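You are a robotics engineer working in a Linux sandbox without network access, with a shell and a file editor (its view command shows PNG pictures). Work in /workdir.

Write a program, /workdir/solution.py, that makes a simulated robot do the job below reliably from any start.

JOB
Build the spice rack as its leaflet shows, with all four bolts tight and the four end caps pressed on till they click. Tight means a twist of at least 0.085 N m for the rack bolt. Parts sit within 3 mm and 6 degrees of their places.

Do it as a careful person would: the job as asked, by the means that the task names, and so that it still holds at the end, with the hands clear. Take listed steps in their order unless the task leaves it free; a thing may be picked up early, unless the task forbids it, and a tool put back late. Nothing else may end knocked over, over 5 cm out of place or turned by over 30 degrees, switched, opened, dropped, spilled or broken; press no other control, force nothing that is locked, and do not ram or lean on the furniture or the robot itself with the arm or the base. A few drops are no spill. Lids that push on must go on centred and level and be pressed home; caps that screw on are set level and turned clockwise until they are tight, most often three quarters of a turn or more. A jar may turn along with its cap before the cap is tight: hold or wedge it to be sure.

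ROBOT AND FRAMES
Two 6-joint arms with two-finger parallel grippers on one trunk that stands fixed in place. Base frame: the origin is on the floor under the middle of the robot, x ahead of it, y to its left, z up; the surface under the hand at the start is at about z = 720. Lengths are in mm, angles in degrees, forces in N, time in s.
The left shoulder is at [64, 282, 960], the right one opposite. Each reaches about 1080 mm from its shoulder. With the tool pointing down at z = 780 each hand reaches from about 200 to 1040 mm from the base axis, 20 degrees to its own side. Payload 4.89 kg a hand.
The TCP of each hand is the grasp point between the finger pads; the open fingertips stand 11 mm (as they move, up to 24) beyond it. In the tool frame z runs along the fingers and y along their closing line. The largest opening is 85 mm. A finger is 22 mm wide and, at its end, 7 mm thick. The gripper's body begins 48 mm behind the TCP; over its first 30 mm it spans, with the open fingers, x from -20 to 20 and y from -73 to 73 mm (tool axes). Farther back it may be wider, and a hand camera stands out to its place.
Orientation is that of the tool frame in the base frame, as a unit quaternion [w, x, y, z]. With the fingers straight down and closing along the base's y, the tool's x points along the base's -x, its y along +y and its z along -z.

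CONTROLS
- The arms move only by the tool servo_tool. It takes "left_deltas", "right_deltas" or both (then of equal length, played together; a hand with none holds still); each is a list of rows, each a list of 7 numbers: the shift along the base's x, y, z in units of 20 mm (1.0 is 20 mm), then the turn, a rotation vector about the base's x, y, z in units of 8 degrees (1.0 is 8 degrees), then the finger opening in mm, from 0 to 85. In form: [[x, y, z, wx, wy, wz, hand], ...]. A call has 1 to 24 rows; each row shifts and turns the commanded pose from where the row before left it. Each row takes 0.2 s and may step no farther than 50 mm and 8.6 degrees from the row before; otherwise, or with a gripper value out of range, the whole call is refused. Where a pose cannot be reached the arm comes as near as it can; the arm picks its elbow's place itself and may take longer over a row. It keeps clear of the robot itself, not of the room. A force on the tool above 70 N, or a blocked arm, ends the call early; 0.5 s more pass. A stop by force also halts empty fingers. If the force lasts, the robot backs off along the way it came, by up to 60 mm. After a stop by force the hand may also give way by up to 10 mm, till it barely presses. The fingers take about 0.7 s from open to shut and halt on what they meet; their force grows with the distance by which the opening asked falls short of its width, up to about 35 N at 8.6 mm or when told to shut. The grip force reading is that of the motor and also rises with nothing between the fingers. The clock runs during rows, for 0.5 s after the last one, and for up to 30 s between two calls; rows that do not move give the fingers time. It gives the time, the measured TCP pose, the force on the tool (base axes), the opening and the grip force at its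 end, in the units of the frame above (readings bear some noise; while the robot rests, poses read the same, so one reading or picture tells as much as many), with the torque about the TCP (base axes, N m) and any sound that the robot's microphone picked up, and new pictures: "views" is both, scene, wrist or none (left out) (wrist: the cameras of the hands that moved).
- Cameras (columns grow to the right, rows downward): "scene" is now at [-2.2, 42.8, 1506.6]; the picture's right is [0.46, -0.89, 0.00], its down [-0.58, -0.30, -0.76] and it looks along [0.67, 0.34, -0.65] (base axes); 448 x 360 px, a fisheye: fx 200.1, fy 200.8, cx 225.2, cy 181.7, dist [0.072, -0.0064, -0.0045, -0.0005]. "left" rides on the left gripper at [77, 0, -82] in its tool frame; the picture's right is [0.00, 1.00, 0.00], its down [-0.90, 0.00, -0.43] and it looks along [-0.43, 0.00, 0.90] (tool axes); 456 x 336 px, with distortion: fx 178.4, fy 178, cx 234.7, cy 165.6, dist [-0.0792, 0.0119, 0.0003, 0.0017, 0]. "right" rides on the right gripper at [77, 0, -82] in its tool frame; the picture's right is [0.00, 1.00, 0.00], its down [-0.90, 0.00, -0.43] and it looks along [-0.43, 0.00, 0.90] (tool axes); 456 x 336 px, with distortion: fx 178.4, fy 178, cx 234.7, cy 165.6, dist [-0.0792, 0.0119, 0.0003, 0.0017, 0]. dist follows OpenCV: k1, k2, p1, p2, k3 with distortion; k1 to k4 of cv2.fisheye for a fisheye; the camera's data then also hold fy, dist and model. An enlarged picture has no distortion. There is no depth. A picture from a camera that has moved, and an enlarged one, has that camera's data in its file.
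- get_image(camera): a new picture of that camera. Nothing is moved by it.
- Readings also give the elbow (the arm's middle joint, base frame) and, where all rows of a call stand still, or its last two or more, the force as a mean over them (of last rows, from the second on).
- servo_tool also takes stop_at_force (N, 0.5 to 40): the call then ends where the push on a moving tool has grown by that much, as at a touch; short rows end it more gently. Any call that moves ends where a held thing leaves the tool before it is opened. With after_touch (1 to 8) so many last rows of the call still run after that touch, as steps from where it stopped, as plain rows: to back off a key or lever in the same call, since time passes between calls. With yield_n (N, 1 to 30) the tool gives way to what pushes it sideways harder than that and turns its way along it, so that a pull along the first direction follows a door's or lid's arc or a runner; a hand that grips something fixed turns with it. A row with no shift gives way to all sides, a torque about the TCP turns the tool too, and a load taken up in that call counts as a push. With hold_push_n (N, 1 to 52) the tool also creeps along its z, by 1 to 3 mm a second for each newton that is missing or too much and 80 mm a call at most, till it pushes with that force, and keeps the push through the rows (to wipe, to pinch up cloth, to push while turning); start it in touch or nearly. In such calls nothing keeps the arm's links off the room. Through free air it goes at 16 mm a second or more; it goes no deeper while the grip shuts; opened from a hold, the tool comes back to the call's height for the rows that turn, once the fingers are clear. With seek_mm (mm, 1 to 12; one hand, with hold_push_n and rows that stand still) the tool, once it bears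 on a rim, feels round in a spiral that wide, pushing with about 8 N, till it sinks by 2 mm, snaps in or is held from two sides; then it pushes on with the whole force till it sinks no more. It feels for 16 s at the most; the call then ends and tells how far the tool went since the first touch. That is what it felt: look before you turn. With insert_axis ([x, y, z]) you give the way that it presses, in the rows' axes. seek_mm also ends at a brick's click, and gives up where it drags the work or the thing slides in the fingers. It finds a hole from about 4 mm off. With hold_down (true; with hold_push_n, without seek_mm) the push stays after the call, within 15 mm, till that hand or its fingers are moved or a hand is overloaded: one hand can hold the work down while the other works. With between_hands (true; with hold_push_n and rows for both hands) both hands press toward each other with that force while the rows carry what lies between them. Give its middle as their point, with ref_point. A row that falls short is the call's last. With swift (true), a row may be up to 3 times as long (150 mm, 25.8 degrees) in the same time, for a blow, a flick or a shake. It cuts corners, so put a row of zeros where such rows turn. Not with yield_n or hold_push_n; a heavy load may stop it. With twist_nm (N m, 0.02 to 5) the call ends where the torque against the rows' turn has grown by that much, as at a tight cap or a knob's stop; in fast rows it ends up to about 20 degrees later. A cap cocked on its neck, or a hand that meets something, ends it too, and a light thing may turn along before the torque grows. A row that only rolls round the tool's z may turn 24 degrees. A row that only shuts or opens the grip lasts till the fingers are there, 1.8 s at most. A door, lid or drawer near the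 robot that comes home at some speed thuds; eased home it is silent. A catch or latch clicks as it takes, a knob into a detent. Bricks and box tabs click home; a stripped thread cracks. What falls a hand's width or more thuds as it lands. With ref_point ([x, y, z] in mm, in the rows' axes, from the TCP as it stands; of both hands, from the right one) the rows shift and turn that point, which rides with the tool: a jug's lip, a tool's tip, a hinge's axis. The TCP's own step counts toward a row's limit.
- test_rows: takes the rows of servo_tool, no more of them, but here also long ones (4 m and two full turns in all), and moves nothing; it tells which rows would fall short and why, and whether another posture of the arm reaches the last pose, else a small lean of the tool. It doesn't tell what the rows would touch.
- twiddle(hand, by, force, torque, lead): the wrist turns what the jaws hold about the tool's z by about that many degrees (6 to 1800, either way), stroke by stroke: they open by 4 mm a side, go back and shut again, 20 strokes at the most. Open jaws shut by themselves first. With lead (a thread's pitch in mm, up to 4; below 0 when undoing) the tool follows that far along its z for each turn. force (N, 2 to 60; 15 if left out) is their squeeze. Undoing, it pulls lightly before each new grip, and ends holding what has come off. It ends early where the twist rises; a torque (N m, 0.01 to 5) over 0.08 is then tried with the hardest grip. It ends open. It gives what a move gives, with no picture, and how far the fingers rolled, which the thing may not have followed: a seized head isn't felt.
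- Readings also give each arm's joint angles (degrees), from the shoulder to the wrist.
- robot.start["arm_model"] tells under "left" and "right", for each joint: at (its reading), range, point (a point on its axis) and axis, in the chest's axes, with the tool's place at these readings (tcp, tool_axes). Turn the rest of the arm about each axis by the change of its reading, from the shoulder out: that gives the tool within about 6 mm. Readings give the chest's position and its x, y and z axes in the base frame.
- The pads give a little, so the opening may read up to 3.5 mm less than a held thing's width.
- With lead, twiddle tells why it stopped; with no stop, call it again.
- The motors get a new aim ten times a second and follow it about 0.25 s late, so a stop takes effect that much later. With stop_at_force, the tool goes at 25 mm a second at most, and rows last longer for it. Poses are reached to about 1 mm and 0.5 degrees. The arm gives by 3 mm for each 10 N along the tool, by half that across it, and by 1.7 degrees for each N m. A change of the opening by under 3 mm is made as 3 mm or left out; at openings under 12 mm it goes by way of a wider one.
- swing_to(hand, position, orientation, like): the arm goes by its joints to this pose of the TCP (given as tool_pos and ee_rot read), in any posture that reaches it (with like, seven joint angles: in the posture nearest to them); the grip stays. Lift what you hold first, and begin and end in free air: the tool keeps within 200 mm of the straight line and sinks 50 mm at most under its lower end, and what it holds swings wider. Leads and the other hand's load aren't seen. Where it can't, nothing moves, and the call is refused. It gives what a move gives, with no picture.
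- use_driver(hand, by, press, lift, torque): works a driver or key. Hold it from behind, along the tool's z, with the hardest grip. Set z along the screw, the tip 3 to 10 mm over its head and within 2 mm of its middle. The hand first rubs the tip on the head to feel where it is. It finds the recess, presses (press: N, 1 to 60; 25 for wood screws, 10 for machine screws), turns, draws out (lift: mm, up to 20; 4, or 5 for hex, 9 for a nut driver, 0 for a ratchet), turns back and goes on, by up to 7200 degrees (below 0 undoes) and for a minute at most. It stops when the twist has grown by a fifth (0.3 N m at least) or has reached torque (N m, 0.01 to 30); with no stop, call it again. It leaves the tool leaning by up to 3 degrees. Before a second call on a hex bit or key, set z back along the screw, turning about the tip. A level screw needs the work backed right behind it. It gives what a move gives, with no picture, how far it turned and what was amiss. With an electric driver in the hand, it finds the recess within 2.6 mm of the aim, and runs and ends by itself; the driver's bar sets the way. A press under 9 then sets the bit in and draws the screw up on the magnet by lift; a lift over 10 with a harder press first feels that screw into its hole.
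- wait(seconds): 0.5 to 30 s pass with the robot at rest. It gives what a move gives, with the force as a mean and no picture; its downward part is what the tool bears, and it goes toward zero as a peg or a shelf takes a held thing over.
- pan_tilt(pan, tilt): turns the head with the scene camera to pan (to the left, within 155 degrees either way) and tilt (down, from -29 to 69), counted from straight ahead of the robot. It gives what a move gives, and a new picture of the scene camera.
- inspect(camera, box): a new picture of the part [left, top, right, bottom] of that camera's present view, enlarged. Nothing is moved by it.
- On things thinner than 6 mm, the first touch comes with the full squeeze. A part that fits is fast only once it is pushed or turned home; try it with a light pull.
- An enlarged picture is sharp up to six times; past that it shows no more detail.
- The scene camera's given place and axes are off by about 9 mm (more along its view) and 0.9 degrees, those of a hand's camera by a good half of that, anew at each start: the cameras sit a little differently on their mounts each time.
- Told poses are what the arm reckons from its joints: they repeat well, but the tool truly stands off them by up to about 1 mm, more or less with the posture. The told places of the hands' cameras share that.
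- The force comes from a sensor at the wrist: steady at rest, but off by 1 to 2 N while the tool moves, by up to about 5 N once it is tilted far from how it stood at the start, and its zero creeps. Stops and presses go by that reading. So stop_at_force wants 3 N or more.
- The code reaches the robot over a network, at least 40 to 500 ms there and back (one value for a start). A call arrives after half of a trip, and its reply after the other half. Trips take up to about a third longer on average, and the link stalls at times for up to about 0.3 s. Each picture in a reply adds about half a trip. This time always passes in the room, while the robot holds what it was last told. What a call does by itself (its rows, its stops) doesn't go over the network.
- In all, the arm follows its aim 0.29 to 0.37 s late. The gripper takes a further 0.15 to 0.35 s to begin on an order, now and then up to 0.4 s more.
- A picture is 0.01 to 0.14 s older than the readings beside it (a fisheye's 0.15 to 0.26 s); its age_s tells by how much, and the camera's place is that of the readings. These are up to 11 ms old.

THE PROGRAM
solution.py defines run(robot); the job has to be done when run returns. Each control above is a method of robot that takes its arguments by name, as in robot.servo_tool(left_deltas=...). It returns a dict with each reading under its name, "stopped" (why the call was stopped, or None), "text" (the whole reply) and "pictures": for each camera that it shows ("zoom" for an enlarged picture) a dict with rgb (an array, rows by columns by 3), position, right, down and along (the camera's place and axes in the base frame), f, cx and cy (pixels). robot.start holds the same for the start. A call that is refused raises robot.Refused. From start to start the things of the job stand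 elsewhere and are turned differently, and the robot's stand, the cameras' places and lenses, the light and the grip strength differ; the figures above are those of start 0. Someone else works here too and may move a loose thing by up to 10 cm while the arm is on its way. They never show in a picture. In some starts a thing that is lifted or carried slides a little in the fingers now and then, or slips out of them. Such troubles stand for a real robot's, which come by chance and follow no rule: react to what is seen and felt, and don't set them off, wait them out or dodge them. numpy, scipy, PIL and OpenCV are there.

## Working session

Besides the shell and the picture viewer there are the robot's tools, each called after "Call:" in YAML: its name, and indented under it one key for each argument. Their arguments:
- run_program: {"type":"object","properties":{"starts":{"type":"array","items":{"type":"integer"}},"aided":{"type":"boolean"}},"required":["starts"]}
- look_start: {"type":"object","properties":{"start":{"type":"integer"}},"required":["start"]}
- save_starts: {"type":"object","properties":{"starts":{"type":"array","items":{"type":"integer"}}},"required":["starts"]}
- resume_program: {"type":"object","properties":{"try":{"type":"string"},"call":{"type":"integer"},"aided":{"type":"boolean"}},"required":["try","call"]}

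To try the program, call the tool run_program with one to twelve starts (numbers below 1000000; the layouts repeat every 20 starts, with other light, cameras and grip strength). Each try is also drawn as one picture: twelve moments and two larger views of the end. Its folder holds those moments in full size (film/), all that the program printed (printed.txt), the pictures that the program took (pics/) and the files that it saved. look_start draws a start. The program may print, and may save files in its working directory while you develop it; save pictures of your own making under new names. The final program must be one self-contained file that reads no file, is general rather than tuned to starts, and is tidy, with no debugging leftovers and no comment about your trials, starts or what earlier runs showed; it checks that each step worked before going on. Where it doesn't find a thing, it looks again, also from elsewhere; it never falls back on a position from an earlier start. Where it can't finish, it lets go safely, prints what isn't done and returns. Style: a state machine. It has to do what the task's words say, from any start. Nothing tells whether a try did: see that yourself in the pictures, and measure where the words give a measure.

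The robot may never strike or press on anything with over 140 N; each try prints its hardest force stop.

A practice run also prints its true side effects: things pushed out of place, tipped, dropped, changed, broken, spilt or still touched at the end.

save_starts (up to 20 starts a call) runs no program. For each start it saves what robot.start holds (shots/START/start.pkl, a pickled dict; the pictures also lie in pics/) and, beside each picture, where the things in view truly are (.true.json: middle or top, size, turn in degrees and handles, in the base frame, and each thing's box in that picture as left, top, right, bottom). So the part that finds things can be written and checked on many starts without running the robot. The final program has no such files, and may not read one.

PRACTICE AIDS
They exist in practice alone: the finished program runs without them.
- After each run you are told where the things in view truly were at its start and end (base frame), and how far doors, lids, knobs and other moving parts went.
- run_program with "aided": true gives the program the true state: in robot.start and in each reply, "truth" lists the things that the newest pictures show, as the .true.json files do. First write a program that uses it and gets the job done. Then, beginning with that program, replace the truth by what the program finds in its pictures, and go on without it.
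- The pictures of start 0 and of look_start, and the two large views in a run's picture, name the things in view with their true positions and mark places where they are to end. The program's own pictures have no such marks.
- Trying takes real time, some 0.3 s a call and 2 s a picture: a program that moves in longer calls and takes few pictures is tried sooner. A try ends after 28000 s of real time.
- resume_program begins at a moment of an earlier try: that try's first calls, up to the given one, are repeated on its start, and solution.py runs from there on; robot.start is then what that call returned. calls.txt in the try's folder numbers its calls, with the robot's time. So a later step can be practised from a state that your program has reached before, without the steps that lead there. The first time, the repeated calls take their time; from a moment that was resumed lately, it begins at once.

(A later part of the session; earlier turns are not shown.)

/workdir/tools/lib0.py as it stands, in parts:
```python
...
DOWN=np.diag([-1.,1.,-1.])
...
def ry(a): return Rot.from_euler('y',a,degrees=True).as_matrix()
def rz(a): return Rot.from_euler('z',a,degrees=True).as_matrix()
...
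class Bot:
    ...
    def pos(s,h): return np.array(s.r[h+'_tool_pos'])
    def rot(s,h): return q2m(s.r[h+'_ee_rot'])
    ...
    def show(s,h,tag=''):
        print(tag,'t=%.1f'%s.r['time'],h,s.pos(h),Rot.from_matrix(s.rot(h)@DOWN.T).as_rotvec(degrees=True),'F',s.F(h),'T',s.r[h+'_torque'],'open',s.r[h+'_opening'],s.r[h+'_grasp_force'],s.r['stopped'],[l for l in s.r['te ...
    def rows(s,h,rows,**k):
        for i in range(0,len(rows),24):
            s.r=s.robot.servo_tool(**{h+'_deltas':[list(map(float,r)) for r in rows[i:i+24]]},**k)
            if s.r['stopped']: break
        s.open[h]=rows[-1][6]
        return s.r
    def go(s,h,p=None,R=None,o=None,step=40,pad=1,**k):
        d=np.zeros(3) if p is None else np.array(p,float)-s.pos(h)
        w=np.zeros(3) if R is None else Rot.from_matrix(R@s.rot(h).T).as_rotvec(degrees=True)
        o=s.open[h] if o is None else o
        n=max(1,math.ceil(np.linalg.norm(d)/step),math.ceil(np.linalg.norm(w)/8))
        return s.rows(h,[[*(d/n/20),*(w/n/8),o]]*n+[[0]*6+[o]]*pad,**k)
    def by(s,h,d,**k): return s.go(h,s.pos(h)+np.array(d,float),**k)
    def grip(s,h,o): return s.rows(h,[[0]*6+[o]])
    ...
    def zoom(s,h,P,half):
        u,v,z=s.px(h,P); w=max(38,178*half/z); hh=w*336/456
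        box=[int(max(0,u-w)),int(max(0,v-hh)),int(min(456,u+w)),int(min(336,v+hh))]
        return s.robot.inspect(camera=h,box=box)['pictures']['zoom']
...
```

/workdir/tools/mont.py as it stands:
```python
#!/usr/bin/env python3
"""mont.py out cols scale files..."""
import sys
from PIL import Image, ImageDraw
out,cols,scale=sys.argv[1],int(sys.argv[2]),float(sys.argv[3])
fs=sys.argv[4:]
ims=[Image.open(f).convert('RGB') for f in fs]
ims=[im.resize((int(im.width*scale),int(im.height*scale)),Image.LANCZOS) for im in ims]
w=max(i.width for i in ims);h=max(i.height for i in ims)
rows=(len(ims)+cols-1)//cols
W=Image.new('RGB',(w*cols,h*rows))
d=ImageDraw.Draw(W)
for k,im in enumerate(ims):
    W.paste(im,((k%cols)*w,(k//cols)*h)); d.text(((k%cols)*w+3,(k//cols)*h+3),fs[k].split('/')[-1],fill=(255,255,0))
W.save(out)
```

View /tmp/m.png

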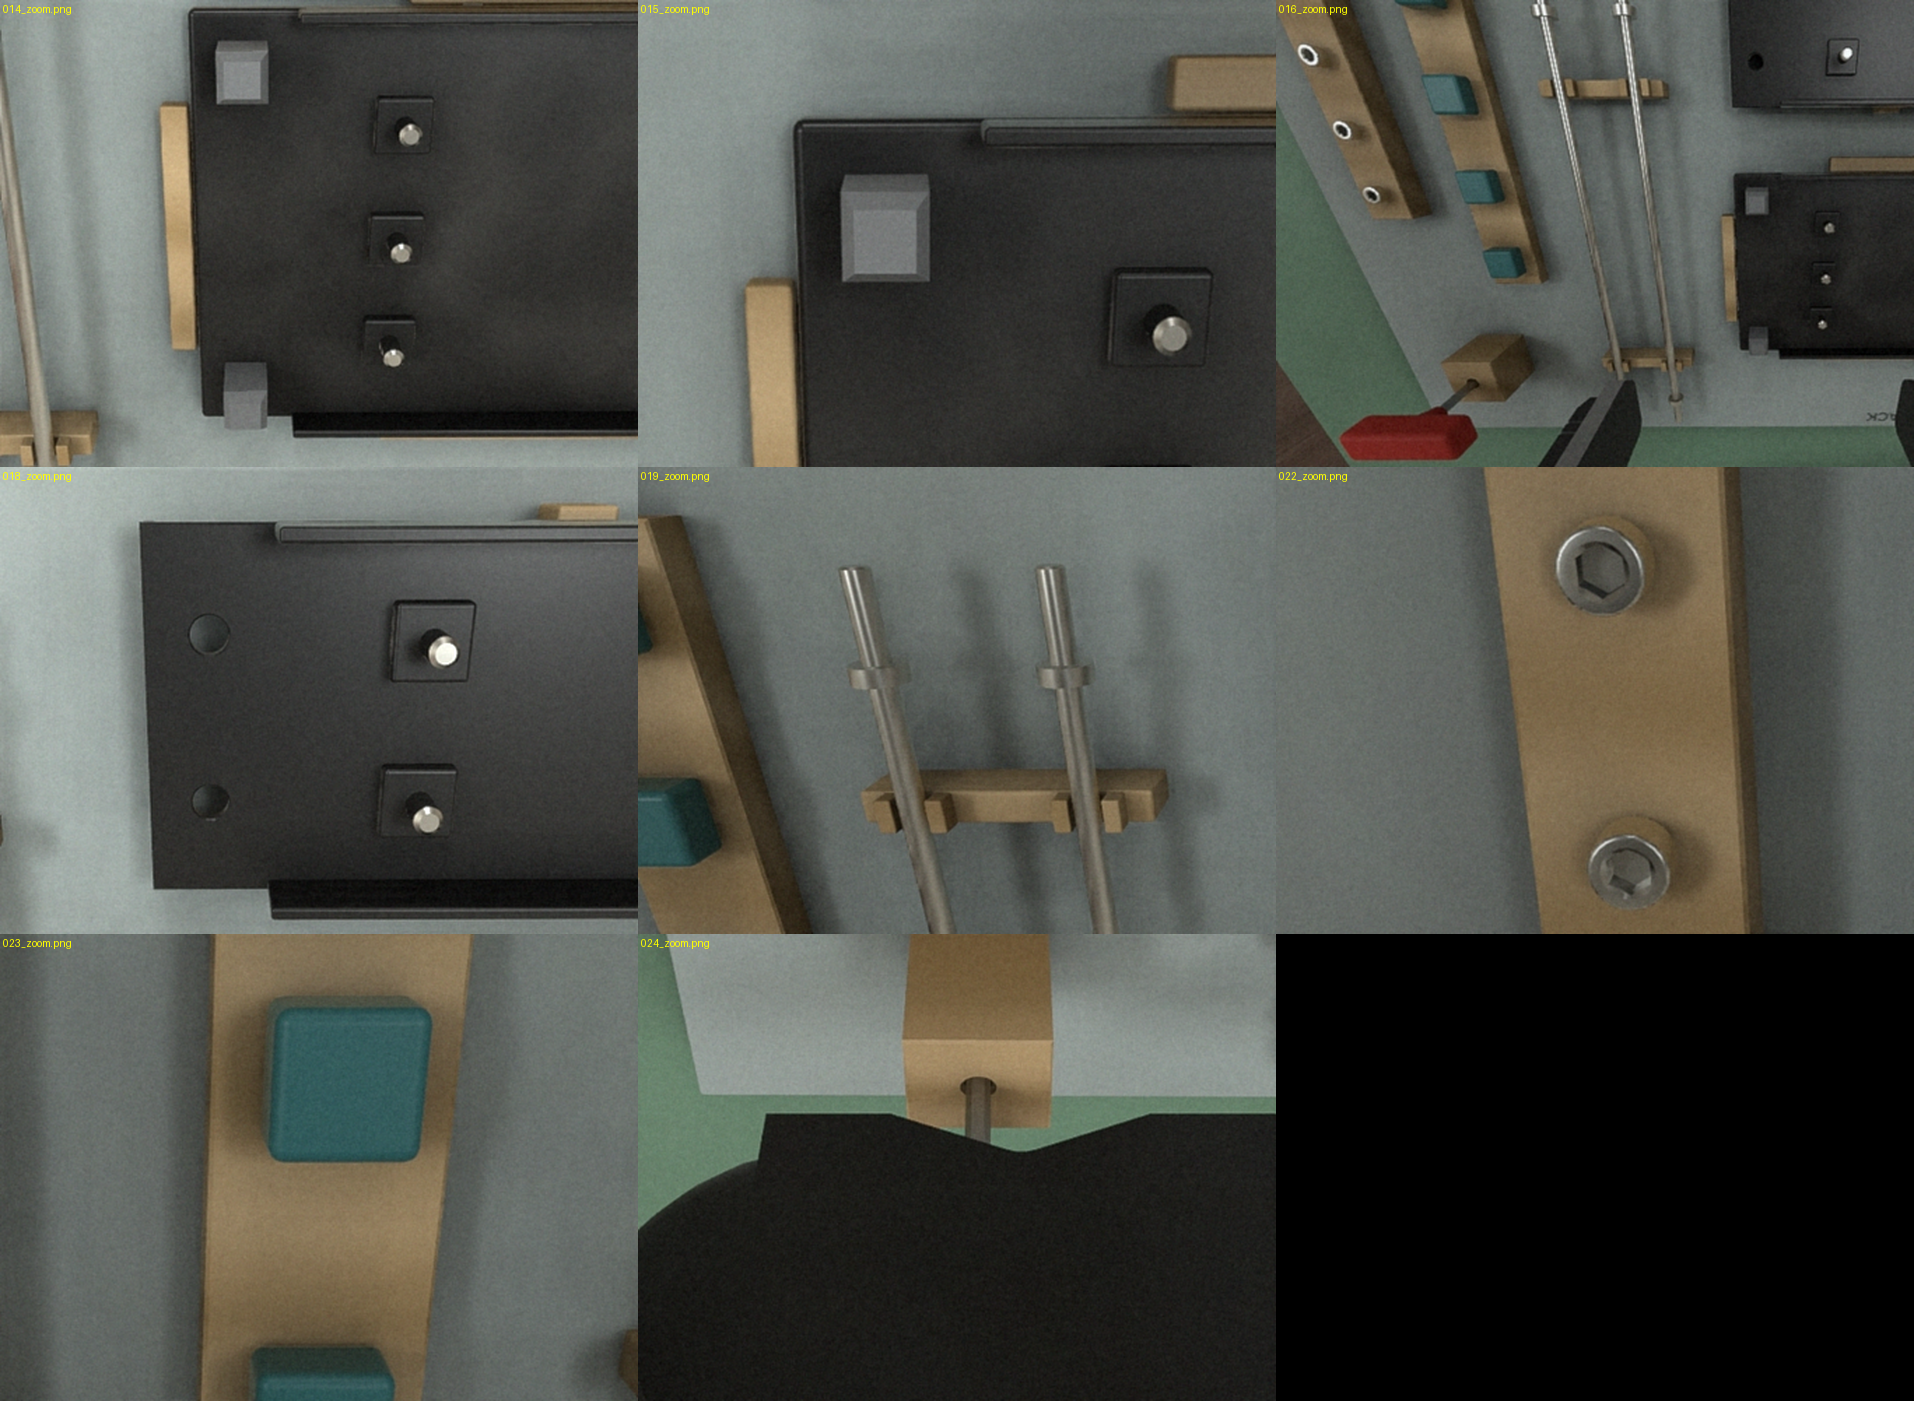

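View /tmp/m2.png

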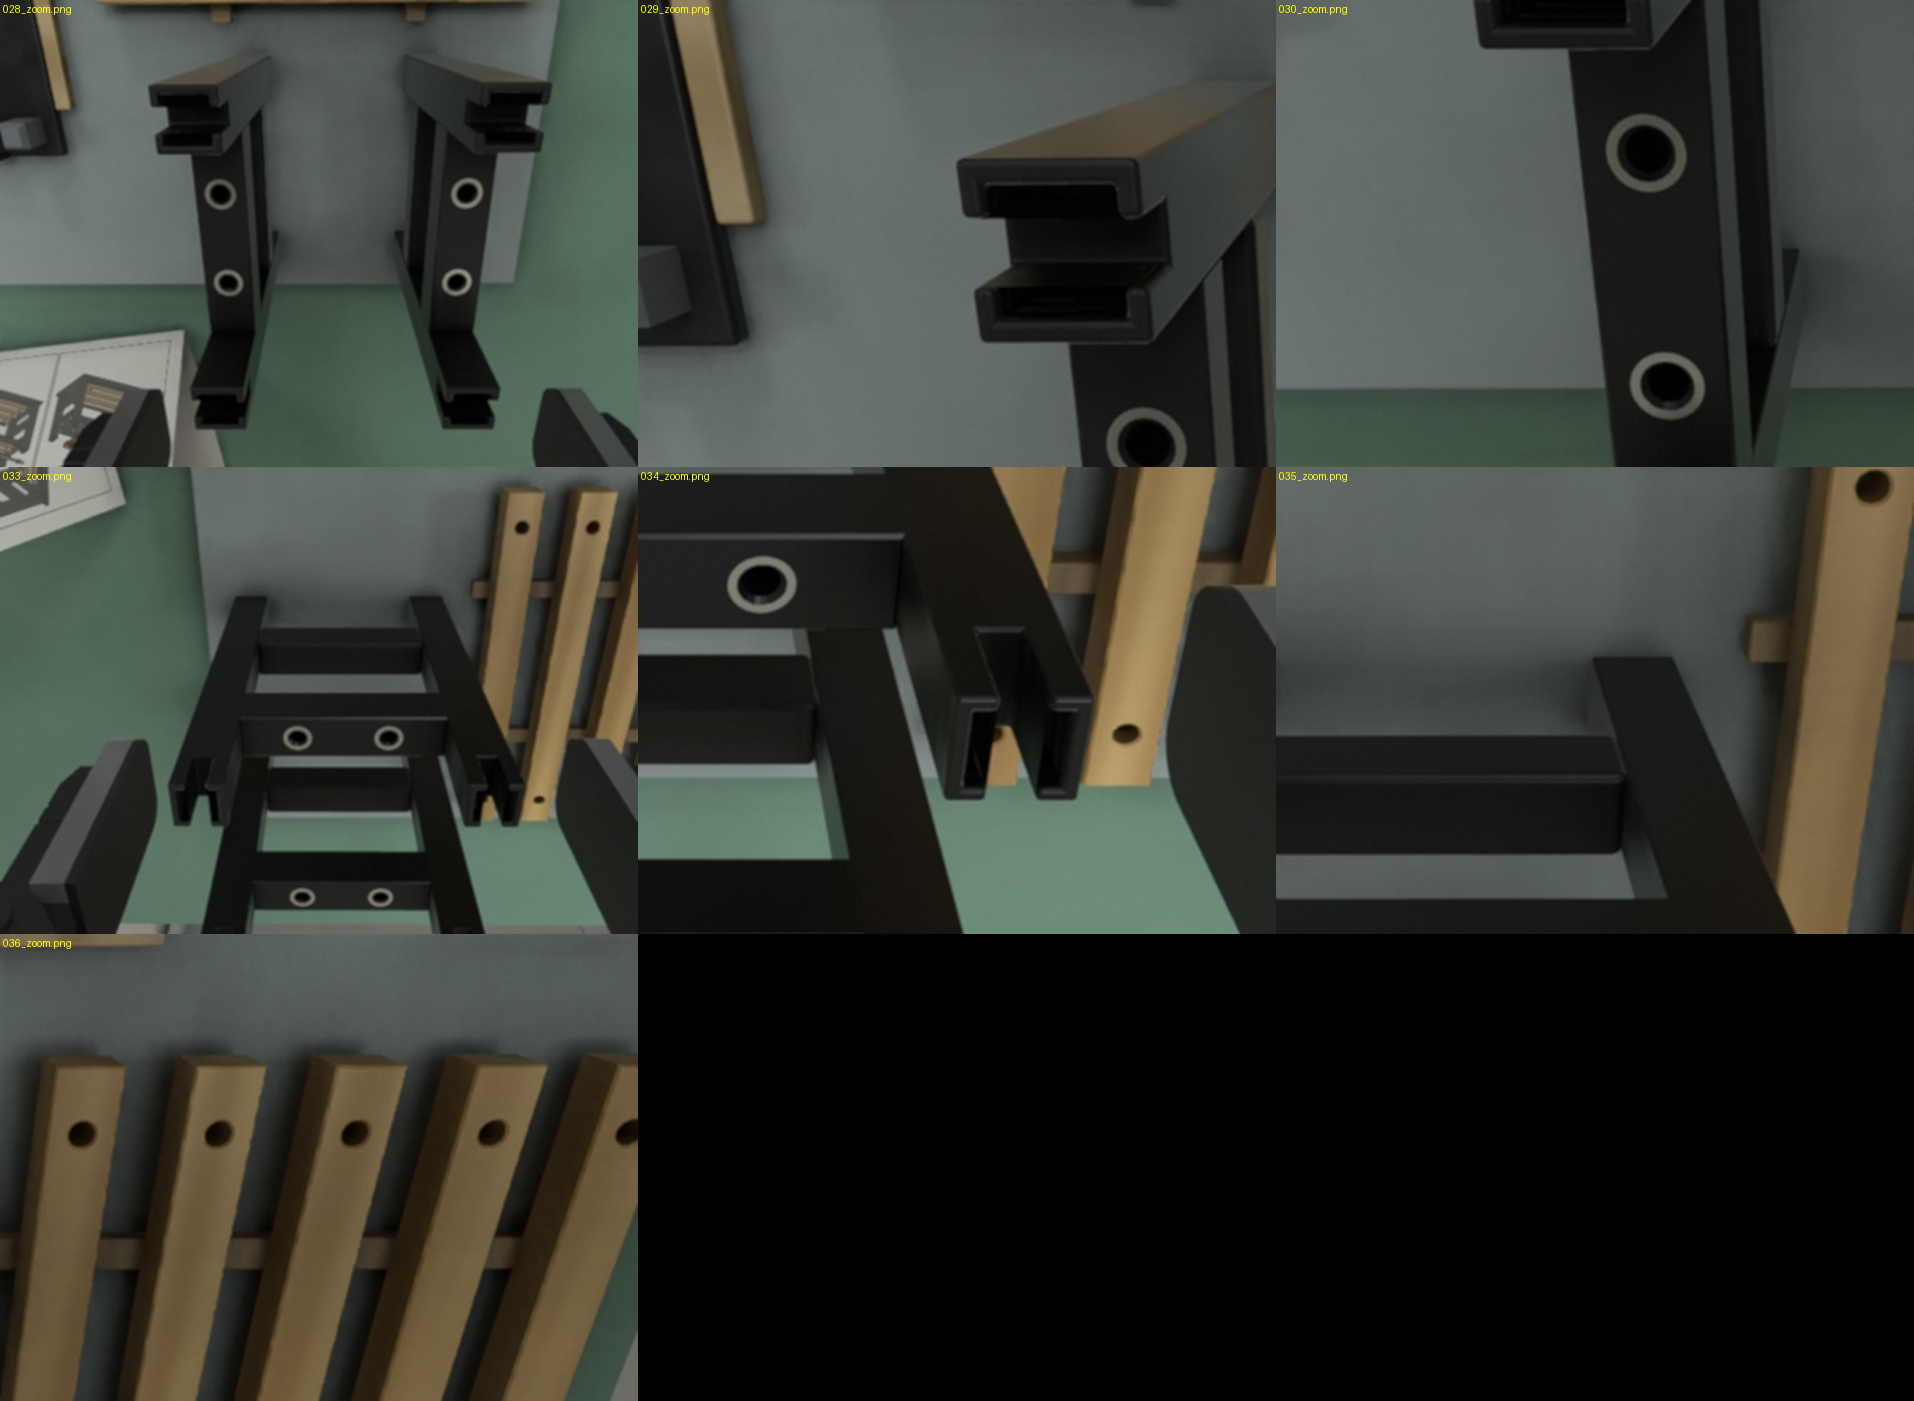

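```bash
cd /workdir && cat > /tmp/body.py <<'EOF'
def run(robot):
    b=Bot(robot)
    h='left'
    b.go(h,[617,375,900],DOWN); b.show(h)
    for i in range(2):
        b.rows(h,[[0]*6+[85]]); b.show(h,'still')
    for d in (0.2,0.2,0.2,0.2,0.5,1,-0.2,-0.2,-0.2,-0.2,-0.5,-1,3,-3):
        b.rows(h,[[d/20,0,0,0,0,0,85]]); b.show(h,'dx %.1f'%d)
    for d in (0.2,0.2,0.2,0.2,-0.2,-0.2,-0.2,-0.2,2,-2):
        b.rows(h,[[0,d/20,0,0,0,d/8,85]]); b.show(h,'dy,dyaw %.1f'%d)
    print(b.r['text'])
    for o in (0,25,40,60,85):
        b.go(h,[680,260,800],DOWN,o=0) if o==0 and False else None
    # fingertip reach: touch the bare board with the right hand
    h='right'
    for o in (0,20):
        b.go(h,[800,-200,880],DOWN,o=o); b.grip(h,o)
        b.go(h,[740,-205,880],DOWN,o=o)
        b.go(h,[740,-205,775],DOWN,o=o); b.show(h)
        b.go(h,[740,-205,750],step=2,stop_at_force=4); b.show(h,'touch %d'%o)
        b.r=robot.wait(seconds=.5); b.show(h,'wait')
        b.rows(h,[[0,0,0.25,0,0,0,o]]); b.show(h,'up5')
        b.by(h,[0,0,120])
    b.go(h,[600,-100,900],DOWN,o=10)
    b.go('left',[600,150,1000],rz(-90)@DOWN)
    b.go('left',[600,150,900],rz(-90)@ry(-60)@DOWN)
    robot.get_image(camera='left')
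    b.zoom('left',[600,-100,920],80)
    b.go(h,None,rz(90)@DOWN,o=10)
    b.zoom('left',[600,-100,920],80)
    b.grip(h,26)
    b.zoom('left',[600,-100,920],80)
    b.grip(h,85)
    b.zoom('left',[600,-100,920],100)
EOF
cat tools/lib0.py /tmp/body.py > solution.py
```

```text
(no output)
```

Call:
run_program:
  starts: [0]
  aided: true

```text
start 0: the program ran to its end; ended at 80 s after 54 calls; force stops 0; side effects: none; picture: runs/005_start0/film.png
truly, at the start (base frame, mm): bamboo slat middle [545.0, 375.0, 748.0], turned -90.0 degrees; bamboo slat middle [581.0, 375.0, 748.0], turned -90.0 degrees; bamboo slat middle [617.0, 375.0, 748.0], turned -90.0 degrees; bamboo slat middle [653.0, 375.0, 748.0], turned -90.0 degrees; bamboo slat middle [689.0, 375.0, 748.0], turned -90.0 degrees; side frame middle [782.0, 430.0, 815.0], turned -90.0 degrees; guard rod middle [690.0, -120.0, 754.0], turned 0.0 degrees; side frame middle [782.0, 340.0, 815.0], turned -90.0 degrees; guard rod middle [690.0, -160.0, 754.0], turned 0.0 degrees; upper shelf middle [570.0, 80.0, 755.0], turned -90.0 degrees; end cap middle [555.0, -222.0, 748.0], turned -90.0 degrees; end cap middle [603.0, -222.0, 748.0], turned -90.0 degrees; end cap middle [651.0, -222.0, 748.0], turned -90.0 degrees; end cap middle [699.0, -222.0, 748.0], turned -90.0 degrees; red hex key middle [780.0, -255.0, 787.0], turned 0.0 degrees; spice rack base middle [710.0, 80.0, 750.0], turned -90.0 degrees
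truly, at the end (base frame, mm): bamboo slat middle [545.0, 375.0, 748.0], turned -90.0 degrees; bamboo slat middle [581.0, 375.0, 748.0], turned -90.0 degrees; bamboo slat middle [617.0, 375.0, 748.0], turned -90.0 degrees; bamboo slat middle [653.0, 375.0, 748.0], turned -90.0 degrees; bamboo slat middle [689.0, 375.0, 748.0], turned -90.0 degrees; side frame middle [782.0, 430.0, 815.0], turned -90.0 degrees; guard rod middle [690.0, -120.0, 754.0], turned 0.0 degrees; side frame middle [782.0, 340.0, 815.0], turned -90.0 degrees; guard rod middle [690.0, -160.0, 754.0], turned 0.0 degrees; upper shelf middle [570.0, 80.0, 755.0], turned -90.0 degrees; end cap middle [555.0, -222.0, 748.0], turned -90.0 degrees; end cap middle [603.0, -222.0, 748.0], turned -90.0 degrees; end cap middle [651.0, -222.0, 748.0], turned -90.0 degrees; end cap middle [699.0, -222.0, 748.0], turned -90.0 degrees; spice rack base middle [710.0, 80.0, 750.0], turned -90.0 degrees; spice rack board middle [690.0, 80.0, 747.0], turned -90.0 degrees
: [181.0, 432.7, 1366.9]
right_tool_pos: [632.4, -295.2, 1061.2]
right_ee_rot: [0.0, -0.001, 1.0, 0.0]
right_ft_force: [0.2, -0.1, 0.5]
right_torque: [0.0, 0.04, 0.01]
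right_opening: 85.2
right_grasp_force: 0.0
right_joint angles: [-0.9, 11.6, 0.0, 89.2, 100.7, 90.0, -1.0]
right_elbow: [145.0, -414.1, 1375.9]
left joints allow a turn about the tool's z of: [160.0, -180.0]
chest position: [-0.1, 0.0, 960.1]
chest axes: [[1.0, 0.0, 0.0], [0.0, 1.0, 0.0], [0.0, 0.0, 1.0]]
head pan, tilt: [27.1, 40.9]
 t=40.2 right [ 739.8 -205.   775. ] [0.11 0.   0.  ] F [0.3 0.5 0.8] T [-0.08, 0.02, 0.03] open 0.0 28.0 None ["right joints allow a turn about the tool's z of: [160.0, -180.0]"]
touch 0 t=43.3 right [ 740.1 -204.8  758.8] [0.11 0.   0.  ] F [0.3 0.5 0.9] T [-0.04, 0.04, 0.01] open 0.0 28.3 stopped in row 11 (right hand): the force on the tool changed by as much as was asked; the commanded pose now lies on the row's line, as far along as the tool got ["right joints allow a turn about the tool's z of: [160.0, -180.0]", "stopped in row 11 (right hand): the force on the tool changed by as much as was asked; the commanded pose now lies on the row's line, as far along as the tool got"]
wait t=44.6 right [ 740.1 -204.8  758.8] [0.11 0.   0.  ] F [0.2 0.3 0.4] T [-0.05, 0.01, 0.01] open 0.0 28.3 None []
up5 t=45.8 right [ 740.3 -205.1  763.9] [0.11 0.   0.  ] F [ 0.2  0.3 -0.1] T [-0.05, 0.02, -0.02] open 0.0 28.0 None ["right joints allow a turn about the tool's z of: [160.0, -180.0]"]
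 t=53.9 right [ 739.4 -204.6  775.1] [0.11 0.11 0.  ] F [0.2 0.2 0.6] T [-0.03, 0.04, -0.01] open 19.9 0.1 None ["right joints allow a turn about the tool's z of: [160.0, -180.0]"]
touch 20 t=57.0 right [ 740.2 -204.1  759.1] [0.11 0.11 0.  ] F [-0.2  0.   1.3] T [-0.01, 0.03, 0.02] open 19.9 0.0 stopped in row 11 (right hand): the force on the tool changed by as much as was asked; the commanded pose now lies on the row's line, as far along as the tool got ["right joints allow a turn about the tool's z of: [160.0, -180.0]", "stopped in row 11 (right hand): the force on the tool changed by as much as was asked; the commanded pose now lies on the row's line, as far along as the tool got"]
wait t=58.4 right [ 740.2 -204.2  759.1] [0.11 0.11 0.  ] F [0.5 0.3 0.8] T [-0.06, 0.07, 0.02] open 19.9 0.0 None []
up5 t=59.6 right [ 740.1 -204.2  763.9] [0.11 0.11 0.  ] F [ 0.1  0.2 -0.4] T [-0.04, 0.02, -0.01] open 19.9 0.1 None ["right joints allow a turn about the tool's z of: [160.0, -180.0]"]
```

```bash
cd /workdir; cut -c1-125 runs/005_start0/printed.txt | head -28; P=runs/005_start0/pics; tools/mont.py /tmp/m.png 3 1.3 $P/0[3-9]*.png
```

```text
 t=1.6 left [616.7 374.9 899.8] [0.   0.   0.11] F [ 0.  -0.2  0.5] T [0.03, 0.02, 0.05] open 85.2 0.1 None ["left joints all
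still t=2.9 left [616.6 374.7 899.9] [0.   0.   0.11] F [-0.3 -0.6  0.4] T [0.1, -0.03, 0.03] open 85.2 0.0 None ["left joint
still t=4.1 left [616.6 374.7 899.9] [0.   0.   0.11] F [-0.1 -0.5  0.4] T [0.09, 0.0, 0.05] open 85.2 0.0 None ["left joints
dx 0.2 t=5.3 left [616.6 374.7 899.8] [0.   0.   0.11] F [-0.2 -0.4  0.5] T [0.07, -0.01, 0.04] open 85.2 0.0 None ["left joi
dx 0.2 t=6.5 left [617.7 375.2 899.7] [0.   0.   0.11] F [-0.3 -0.4  0.2] T [0.06, -0.04, 0.04] open 85.2 0.0 None ["left joi
dx 0.2 t=7.6 left [617.7 375.1 899.7] [0.   0.   0.11] F [-0.3 -0.5  0.2] T [0.07, -0.05, 0.04] open 85.2 0.1 None ["left joi
dx 0.2 t=8.8 left [617.7 375.1 899.7] [0.   0.   0.11] F [-0.3 -0.4  0. ] T [0.06, -0.03, 0.03] open 85.2 0.0 None ["left joi
dx 0.5 t=10.1 left [617.7 375.1 899.7] [0.   0.   0.11] F [-0.4 -0.4  0.3] T [0.05, -0.05, 0.04] open 85.2 0.1 None ["left jo
dx 1.0 t=11.2 left [618.7 374.6 899.6] [0.   0.   0.11] F [-0.5 -0.2 -0.1] T [0.02, -0.07, 0.03] open 85.2 0.1 None ["left jo
dx -0.2 t=12.5 left [618.7 374.6 899.6] [0.   0.   0.11] F [-0.2  0.  -0.2] T [0.0, -0.02, 0.03] open 85.2 0.0 None ["left jo
dx -0.2 t=13.7 left [618.7 374.6 899.6] [0.   0.   0.11] F [-0.5 -0.3  0.1] T [0.04, -0.06, 0.03] open 85.2 0.0 None ["left j
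dx -0.2 t=14.8 left [618.7 374.6 899.6] [0.   0.   0.11] F [-0.7 -0.1  0. ] T [0.01, -0.09, 0.03] open 85.2 0.0 None ["left j
dx -0.2 t=16.1 left [618.7 374.6 899.6] [0.   0.   0.11] F [-0.8  0.1  0. ] T [-0.02, -0.1, 0.04] open 85.2 0.1 None ["left j
dx -0.5 t=17.2 left [617.6 375.1 899.7] [0.   0.   0.11] F [-0.2 -0.3  0.3] T [0.05, -0.03, 0.03] open 85.2 0.0 None ["left j
dx -1.0 t=18.4 left [616.7 374.7 899.5] [0.   0.   0.11] F [-0.2 -0.5  0.3] T [0.08, -0.03, 0.03] open 85.2 0.0 None ["left j
dx 3.0 t=19.6 left [619.9 374.9 899.9] [0.   0.   0.11] F [-0.3 -0.6  0.6] T [0.07, -0.04, 0.03] open 85.2 0.0 None ["left jo
dx -3.0 t=20.8 left [616.6 374.6 899.8] [0.   0.   0.11] F [-0.1  0.   0.7] T [0.0, -0.01, 0.03] open 85.2 0.0 None ["left jo
dy,dyaw 0.2 t=22.1 left [616.6 374.6 899.8] [0.   0.   0.11] F [0.  0.1 0.3] T [-0.01, 0.0, 0.03] open 85.2 0.1 None ["left j
dy,dyaw 0.2 t=23.3 left [616.6 374.6 899.8] [0.   0.   0.11] F [-0.1  0.   0.5] T [0.01, -0.03, 0.04] open 85.2 0.0 None ["le
dy,dyaw 0.2 t=24.5 left [616.2 375.6 899.8] [0.   0.   0.57] F [-0.2 -0.4  0.7] T [0.06, -0.01, 0.02] open 85.2 0.0 None ["le
dy,dyaw 0.2 t=25.8 left [617.2 375.6 900. ] [0.   0.   0.57] F [ 0.2 -0.1  0.5] T [0.01, 0.02, 0.02] open 85.2 0.0 None ["lef
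dy,dyaw -0.2 t=27.0 left [617.2 375.6 899.9] [0.   0.   0.57] F [0.2 0.1 0.5] T [-0.02, 0.04, 0.02] open 85.2 0.1 None ["left
dy,dyaw -0.2 t=28.1 left [617.2 375.6 899.9] [0.   0.   0.57] F [ 0.4 -0.1  0.4] T [0.0, 0.06, 0.02] open 85.2 0.1 None ["lef
dy,dyaw -0.2 t=29.4 left [616.9 374.7 899.7] [0. 0. 0.] F [-0.1  0.1  0.2] T [-0.01, -0.02, 0.03] open 85.2 0.0 None ["left j
dy,dyaw -0.2 t=30.6 left [616.9 374.8 899.7] [0.   0.   0.11] F [-0.1 -0.3  0.3] T [0.03, -0.02, 0.02] open 85.2 0.0 None ["l
dy,dyaw 2.0 t=31.7 left [616.9 377.4 899.6] [0.   0.   1.83] F [-0.1 -0.3  0.6] T [0.03, -0.03, 0.01] open 85.2 0.1 None ["le
dy,dyaw -2.0 t=33.0 left [616.8 374.7 899.9] [ 0.    0.   -0.23] F [-0.3 -0.1  0.2] T [0.0, -0.04, 0.03] open 85.2 0.0 None [
time: 33.0
```

View /tmp/m.png

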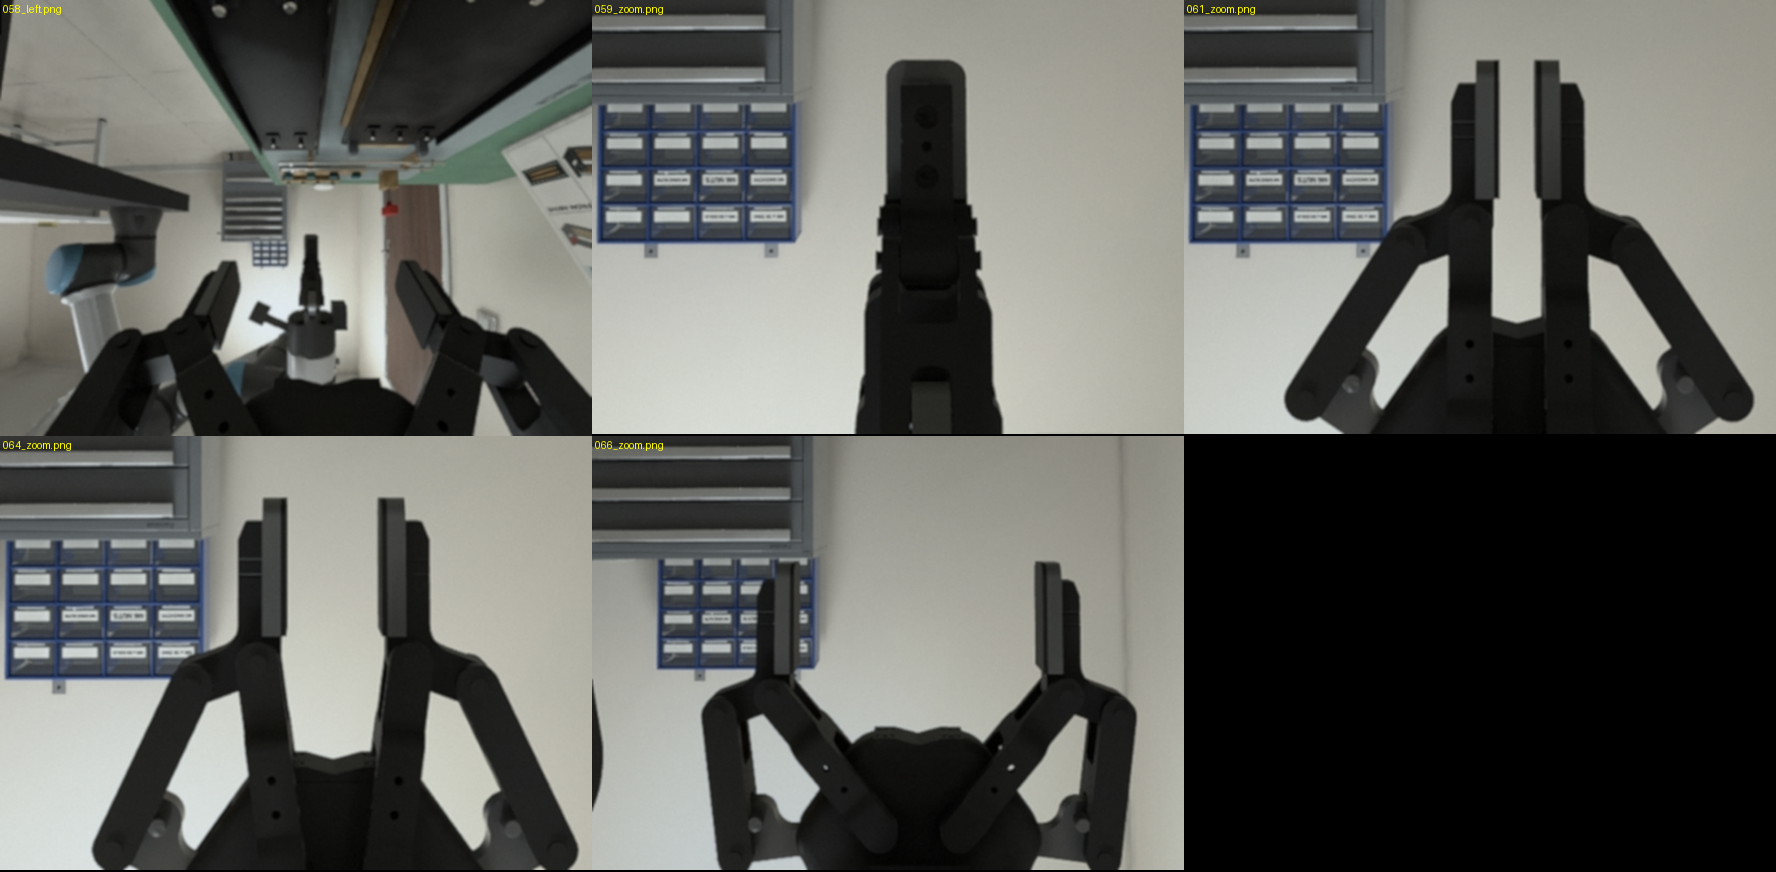

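```bash
cd /workdir && cat > /tmp/body.py <<'EOF'
def run(robot):
    b=Bot(robot)
    h='left'
    b.go(h,[700,80,900],DOWN)
    log=[]
    def rec(tag,c):
        print(tag,'%.2f'%c,b.pos(h),Rot.from_matrix(b.rot(h)@DOWN.T).as_rotvec(degrees=True),b.r[h+'_joint angles'])
    for ax,unit,st in ((0,20,.2),(1,20,.2),(5,8,.1)):
        c=0
        for d in [st]*14+[-st]*14:
            row=[0]*6+[85]; row[ax]=d/unit; c+=d
            b.rows(h,[row]); rec(ax,c)
    for k in range(3):
      for d in ([5,0,0],[-5,0,0],[0,5,0],[0,-5,0],[0,0,5],[0,0,-5]):
        b.rows(h,[[*(np.array(d)/20),0,0,0,85],[*(-np.array(d)/20),0,0,0,85],[0]*6+[85]]); rec(d,0)
EOF
cat tools/lib0.py /tmp/body.py > solution.py
```

```text
(no output)
```

Call:
run_program:
  starts: [0]
  aided: true

```text
start 0: the program ran to its end; ended at 134 s after 103 calls; force stops 0; side effects: none; picture: runs/006_start0/film.png
truly, at the start (base frame, mm): bamboo slat middle [545.0, 375.0, 748.0], turned -90.0 degrees; bamboo slat middle [581.0, 375.0, 748.0], turned -90.0 degrees; bamboo slat middle [617.0, 375.0, 748.0], turned -90.0 degrees; bamboo slat middle [653.0, 375.0, 748.0], turned -90.0 degrees; bamboo slat middle [689.0, 375.0, 748.0], turned -90.0 degrees; side frame middle [782.0, 430.0, 815.0], turned -90.0 degrees; guard rod middle [690.0, -120.0, 754.0], turned 0.0 degrees; side frame middle [782.0, 340.0, 815.0], turned -90.0 degrees; guard rod middle [690.0, -160.0, 754.0], turned 0.0 degrees; upper shelf middle [570.0, 80.0, 755.0], turned -90.0 degrees; end cap middle [555.0, -222.0, 748.0], turned -90.0 degrees; end cap middle [603.0, -222.0, 748.0], turned -90.0 degrees; end cap middle [651.0, -222.0, 748.0], turned -90.0 degrees; end cap middle [699.0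, -222.0, 748.0], turned -90.0 degrees; red hex key middle [780.0, -255.0, 787.0], turned 0.0 degrees; spice rack base middle [710.0, 80.0, 750.0], turned -90.0 degrees
truly, at the end (base frame, mm): bamboo slat middle [545.0, 375.0, 748.0], turned -90.0 degrees; bamboo slat middle [581.0, 375.0, 748.0], turned -90.0 degrees; bamboo slat middle [617.0, 375.0, 748.0], turned -90.0 degrees; bamboo slat middle [653.0, 375.0, 748.0], turned -90.0 degrees; bamboo slat middle [689.0, 375.0, 748.0], turned -90.0 degrees; side frame middle [782.0, 430.0, 815.0], turned -90.0 degrees; guard rod middle [690.0, -120.0, 754.0], turned 0.0 degrees; side frame middle [782.0, 340.0, 815.0], turned -90.0 degrees; guard rod middle [690.0, -160.0, 754.0], turned 0.0 degrees; upper shelf middle [570.0, 80.0, 755.0], turned -90.0 degrees; end cap middle [555.0, -222.0, 748.0], turned -90.0 degrees; end cap middle [603.0, -222.0, 748.0], turned -90.0 degrees; end cap middle [651.0, -222.0, 748.0], turned -90.0 degrees; end cap middle [699.0, -222.0, 748.0], turned -90.0 degrees; spice rack base middle [710.0, 80.0, 750.0], turned -90.0 degrees; spice rack board middle [690.0, 80.0, 747.0], turned -90.0 degrees
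0.80 [699.7  79.9 900.2] [0.   0.   0.46] [17.3, 36.7, 0.0, 77.2, 113.9, 90.0, 17.9]
5 0.70 [699.7  79.9 900.2] [0.   0.   0.57] [17.3, 36.7, 0.0, 77.2, 113.9, 90.0, 17.9]
5 0.60 [699.7  79.9 900.2] [0.   0.   0.57] [17.3, 36.7, 0.0, 77.2, 113.9, 90.0, 17.9]
5 0.50 [699.7  79.9 900.2] [0.   0.   0.57] [17.3, 36.7, 0.0, 77.2, 113.9, 90.0, 17.9]
5 0.40 [699.7  79.9 900.2] [0.   0.   0.57] [17.3, 36.7, 0.0, 77.2, 113.9, 90.0, 17.9]
5 0.30 [699.7  79.9 900.2] [0.   0.   0.11] [17.3, 36.7, 0.0, 77.2, 113.9, 90.0, 17.4]
5 0.20 [699.7  79.9 900.2] [0.   0.   0.11] [17.3, 36.7, 0.0, 77.2, 113.9, 90.0, 17.4]
5 0.10 [699.7  79.9 900.2] [0.   0.   0.11] [17.3, 36.7, 0.0, 77.2, 113.9, 90.0, 17.4]
5 0.00 [699.7  79.9 900.2] [0.   0.   0.11] [17.3, 36.7, 0.0, 77.2, 113.9, 90.0, 17.4]
[5, 0, 0] 0.00 [700.   80.1 900.3] [0.   0.   0.11] [17.3, 36.7, 0.0, 77.2, 113.8, 90.0, 17.4]
[-5, 0, 0] 0.00 [699.3  79.8 900.3] [0.   0.   0.11] [17.4, 36.6, 0.0, 77.3, 113.9, 90.0, 17.4]
[0, 5, 0] 0.00 [699.6  80.  900.2] [0.   0.   0.11] [17.3, 36.6, 0.0, 77.2, 113.9, 90.0, 17.4]
[0, -5, 0] 0.00 [699.5  79.7 900.3] [0.   0.   0.11] [17.3, 36.6, 0.0, 77.2, 113.9, 90.0, 17.4]
[0, 0, 5] 0.00 [699.5  79.8 900.2] [0.   0.   0.11] [17.4, 36.6, 0.0, 77.2, 113.9, 90.0, 17.4]
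[0, 0, -5] 0.00 [699.5  79.8 899.7] [0.   0.   0.11] [17.4, 36.7, 0.0, 77.3, 113.9, 90.0, 17.4]
[5, 0, 0] 0.00 [699.5  79.6 899.9] [0.   0.   0.11] [17.4, 36.7, 0.0, 77.3, 113.9, 90.0, 17.4]
[-5, 0, 0] 0.00 [699.9  79.5 900.1] [0.   0.   0.11] [17.4, 36.7, 0.0, 77.1, 113.8, 90.0, 17.4]
[0, 5, 0] 0.00 [699.6  80.1 900.1] [0.   0.   0.11] [17.3, 36.6, 0.0, 77.3, 113.9, 90.0, 17.4]
[0, -5, 0] 0.00 [699.5  79.8 900.1] [0.   0.   0.11] [17.3, 36.6, 0.0, 77.3, 113.9, 90.0, 17.4]
[0, 0, 5] 0.00 [699.4  79.8 900.4] [0.   0.   0.11] [17.4, 36.6, 0.0, 77.3, 113.9, 90.0, 17.4]
[0, 0, -5] 0.00 [699.5  79.8 900.1] [0.   0.   0.11] [17.3, 36.7, 0.0, 77.2, 113.9, 90.0, 17.4]
[5, 0, 0] 0.00 [699.5  79.8 900.2] [0.   0.   0.11] [17.3, 36.6, 0.0, 77.3, 113.9, 90.0, 17.4]
[-5, 0, 0] 0.00 [699.7  79.7 900.2] [0.   0.   0.11] [17.4, 36.7, 0.0, 77.2, 113.8, 90.0, 17.4]
[0, 5, 0] 0.00 [699.4  79.9 900.3] [0.   0.   0.11] [17.3, 36.6, 0.0, 77.2, 113.9, 90.0, 17.4]
[0, -5, 0] 0.00 [699.9  79.4 900.3] [0.   0.   0.11] [17.4, 36.7, 0.0, 77.1, 113.8, 90.0, 17.4]
[0, 0, 5] 0.00 [700.   79.3 900.6] [0.   0.   0.11] [17.4, 36.7, 0.0, 77.1, 113.8, 90.0, 17.4]
[0, 0, -5] 0.00 [699.8  79.4 899.7] [0.   0.   0.11] [17.4, 36.7, 0.0, 77.2, 113.9, 90.0, 17.4]
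```

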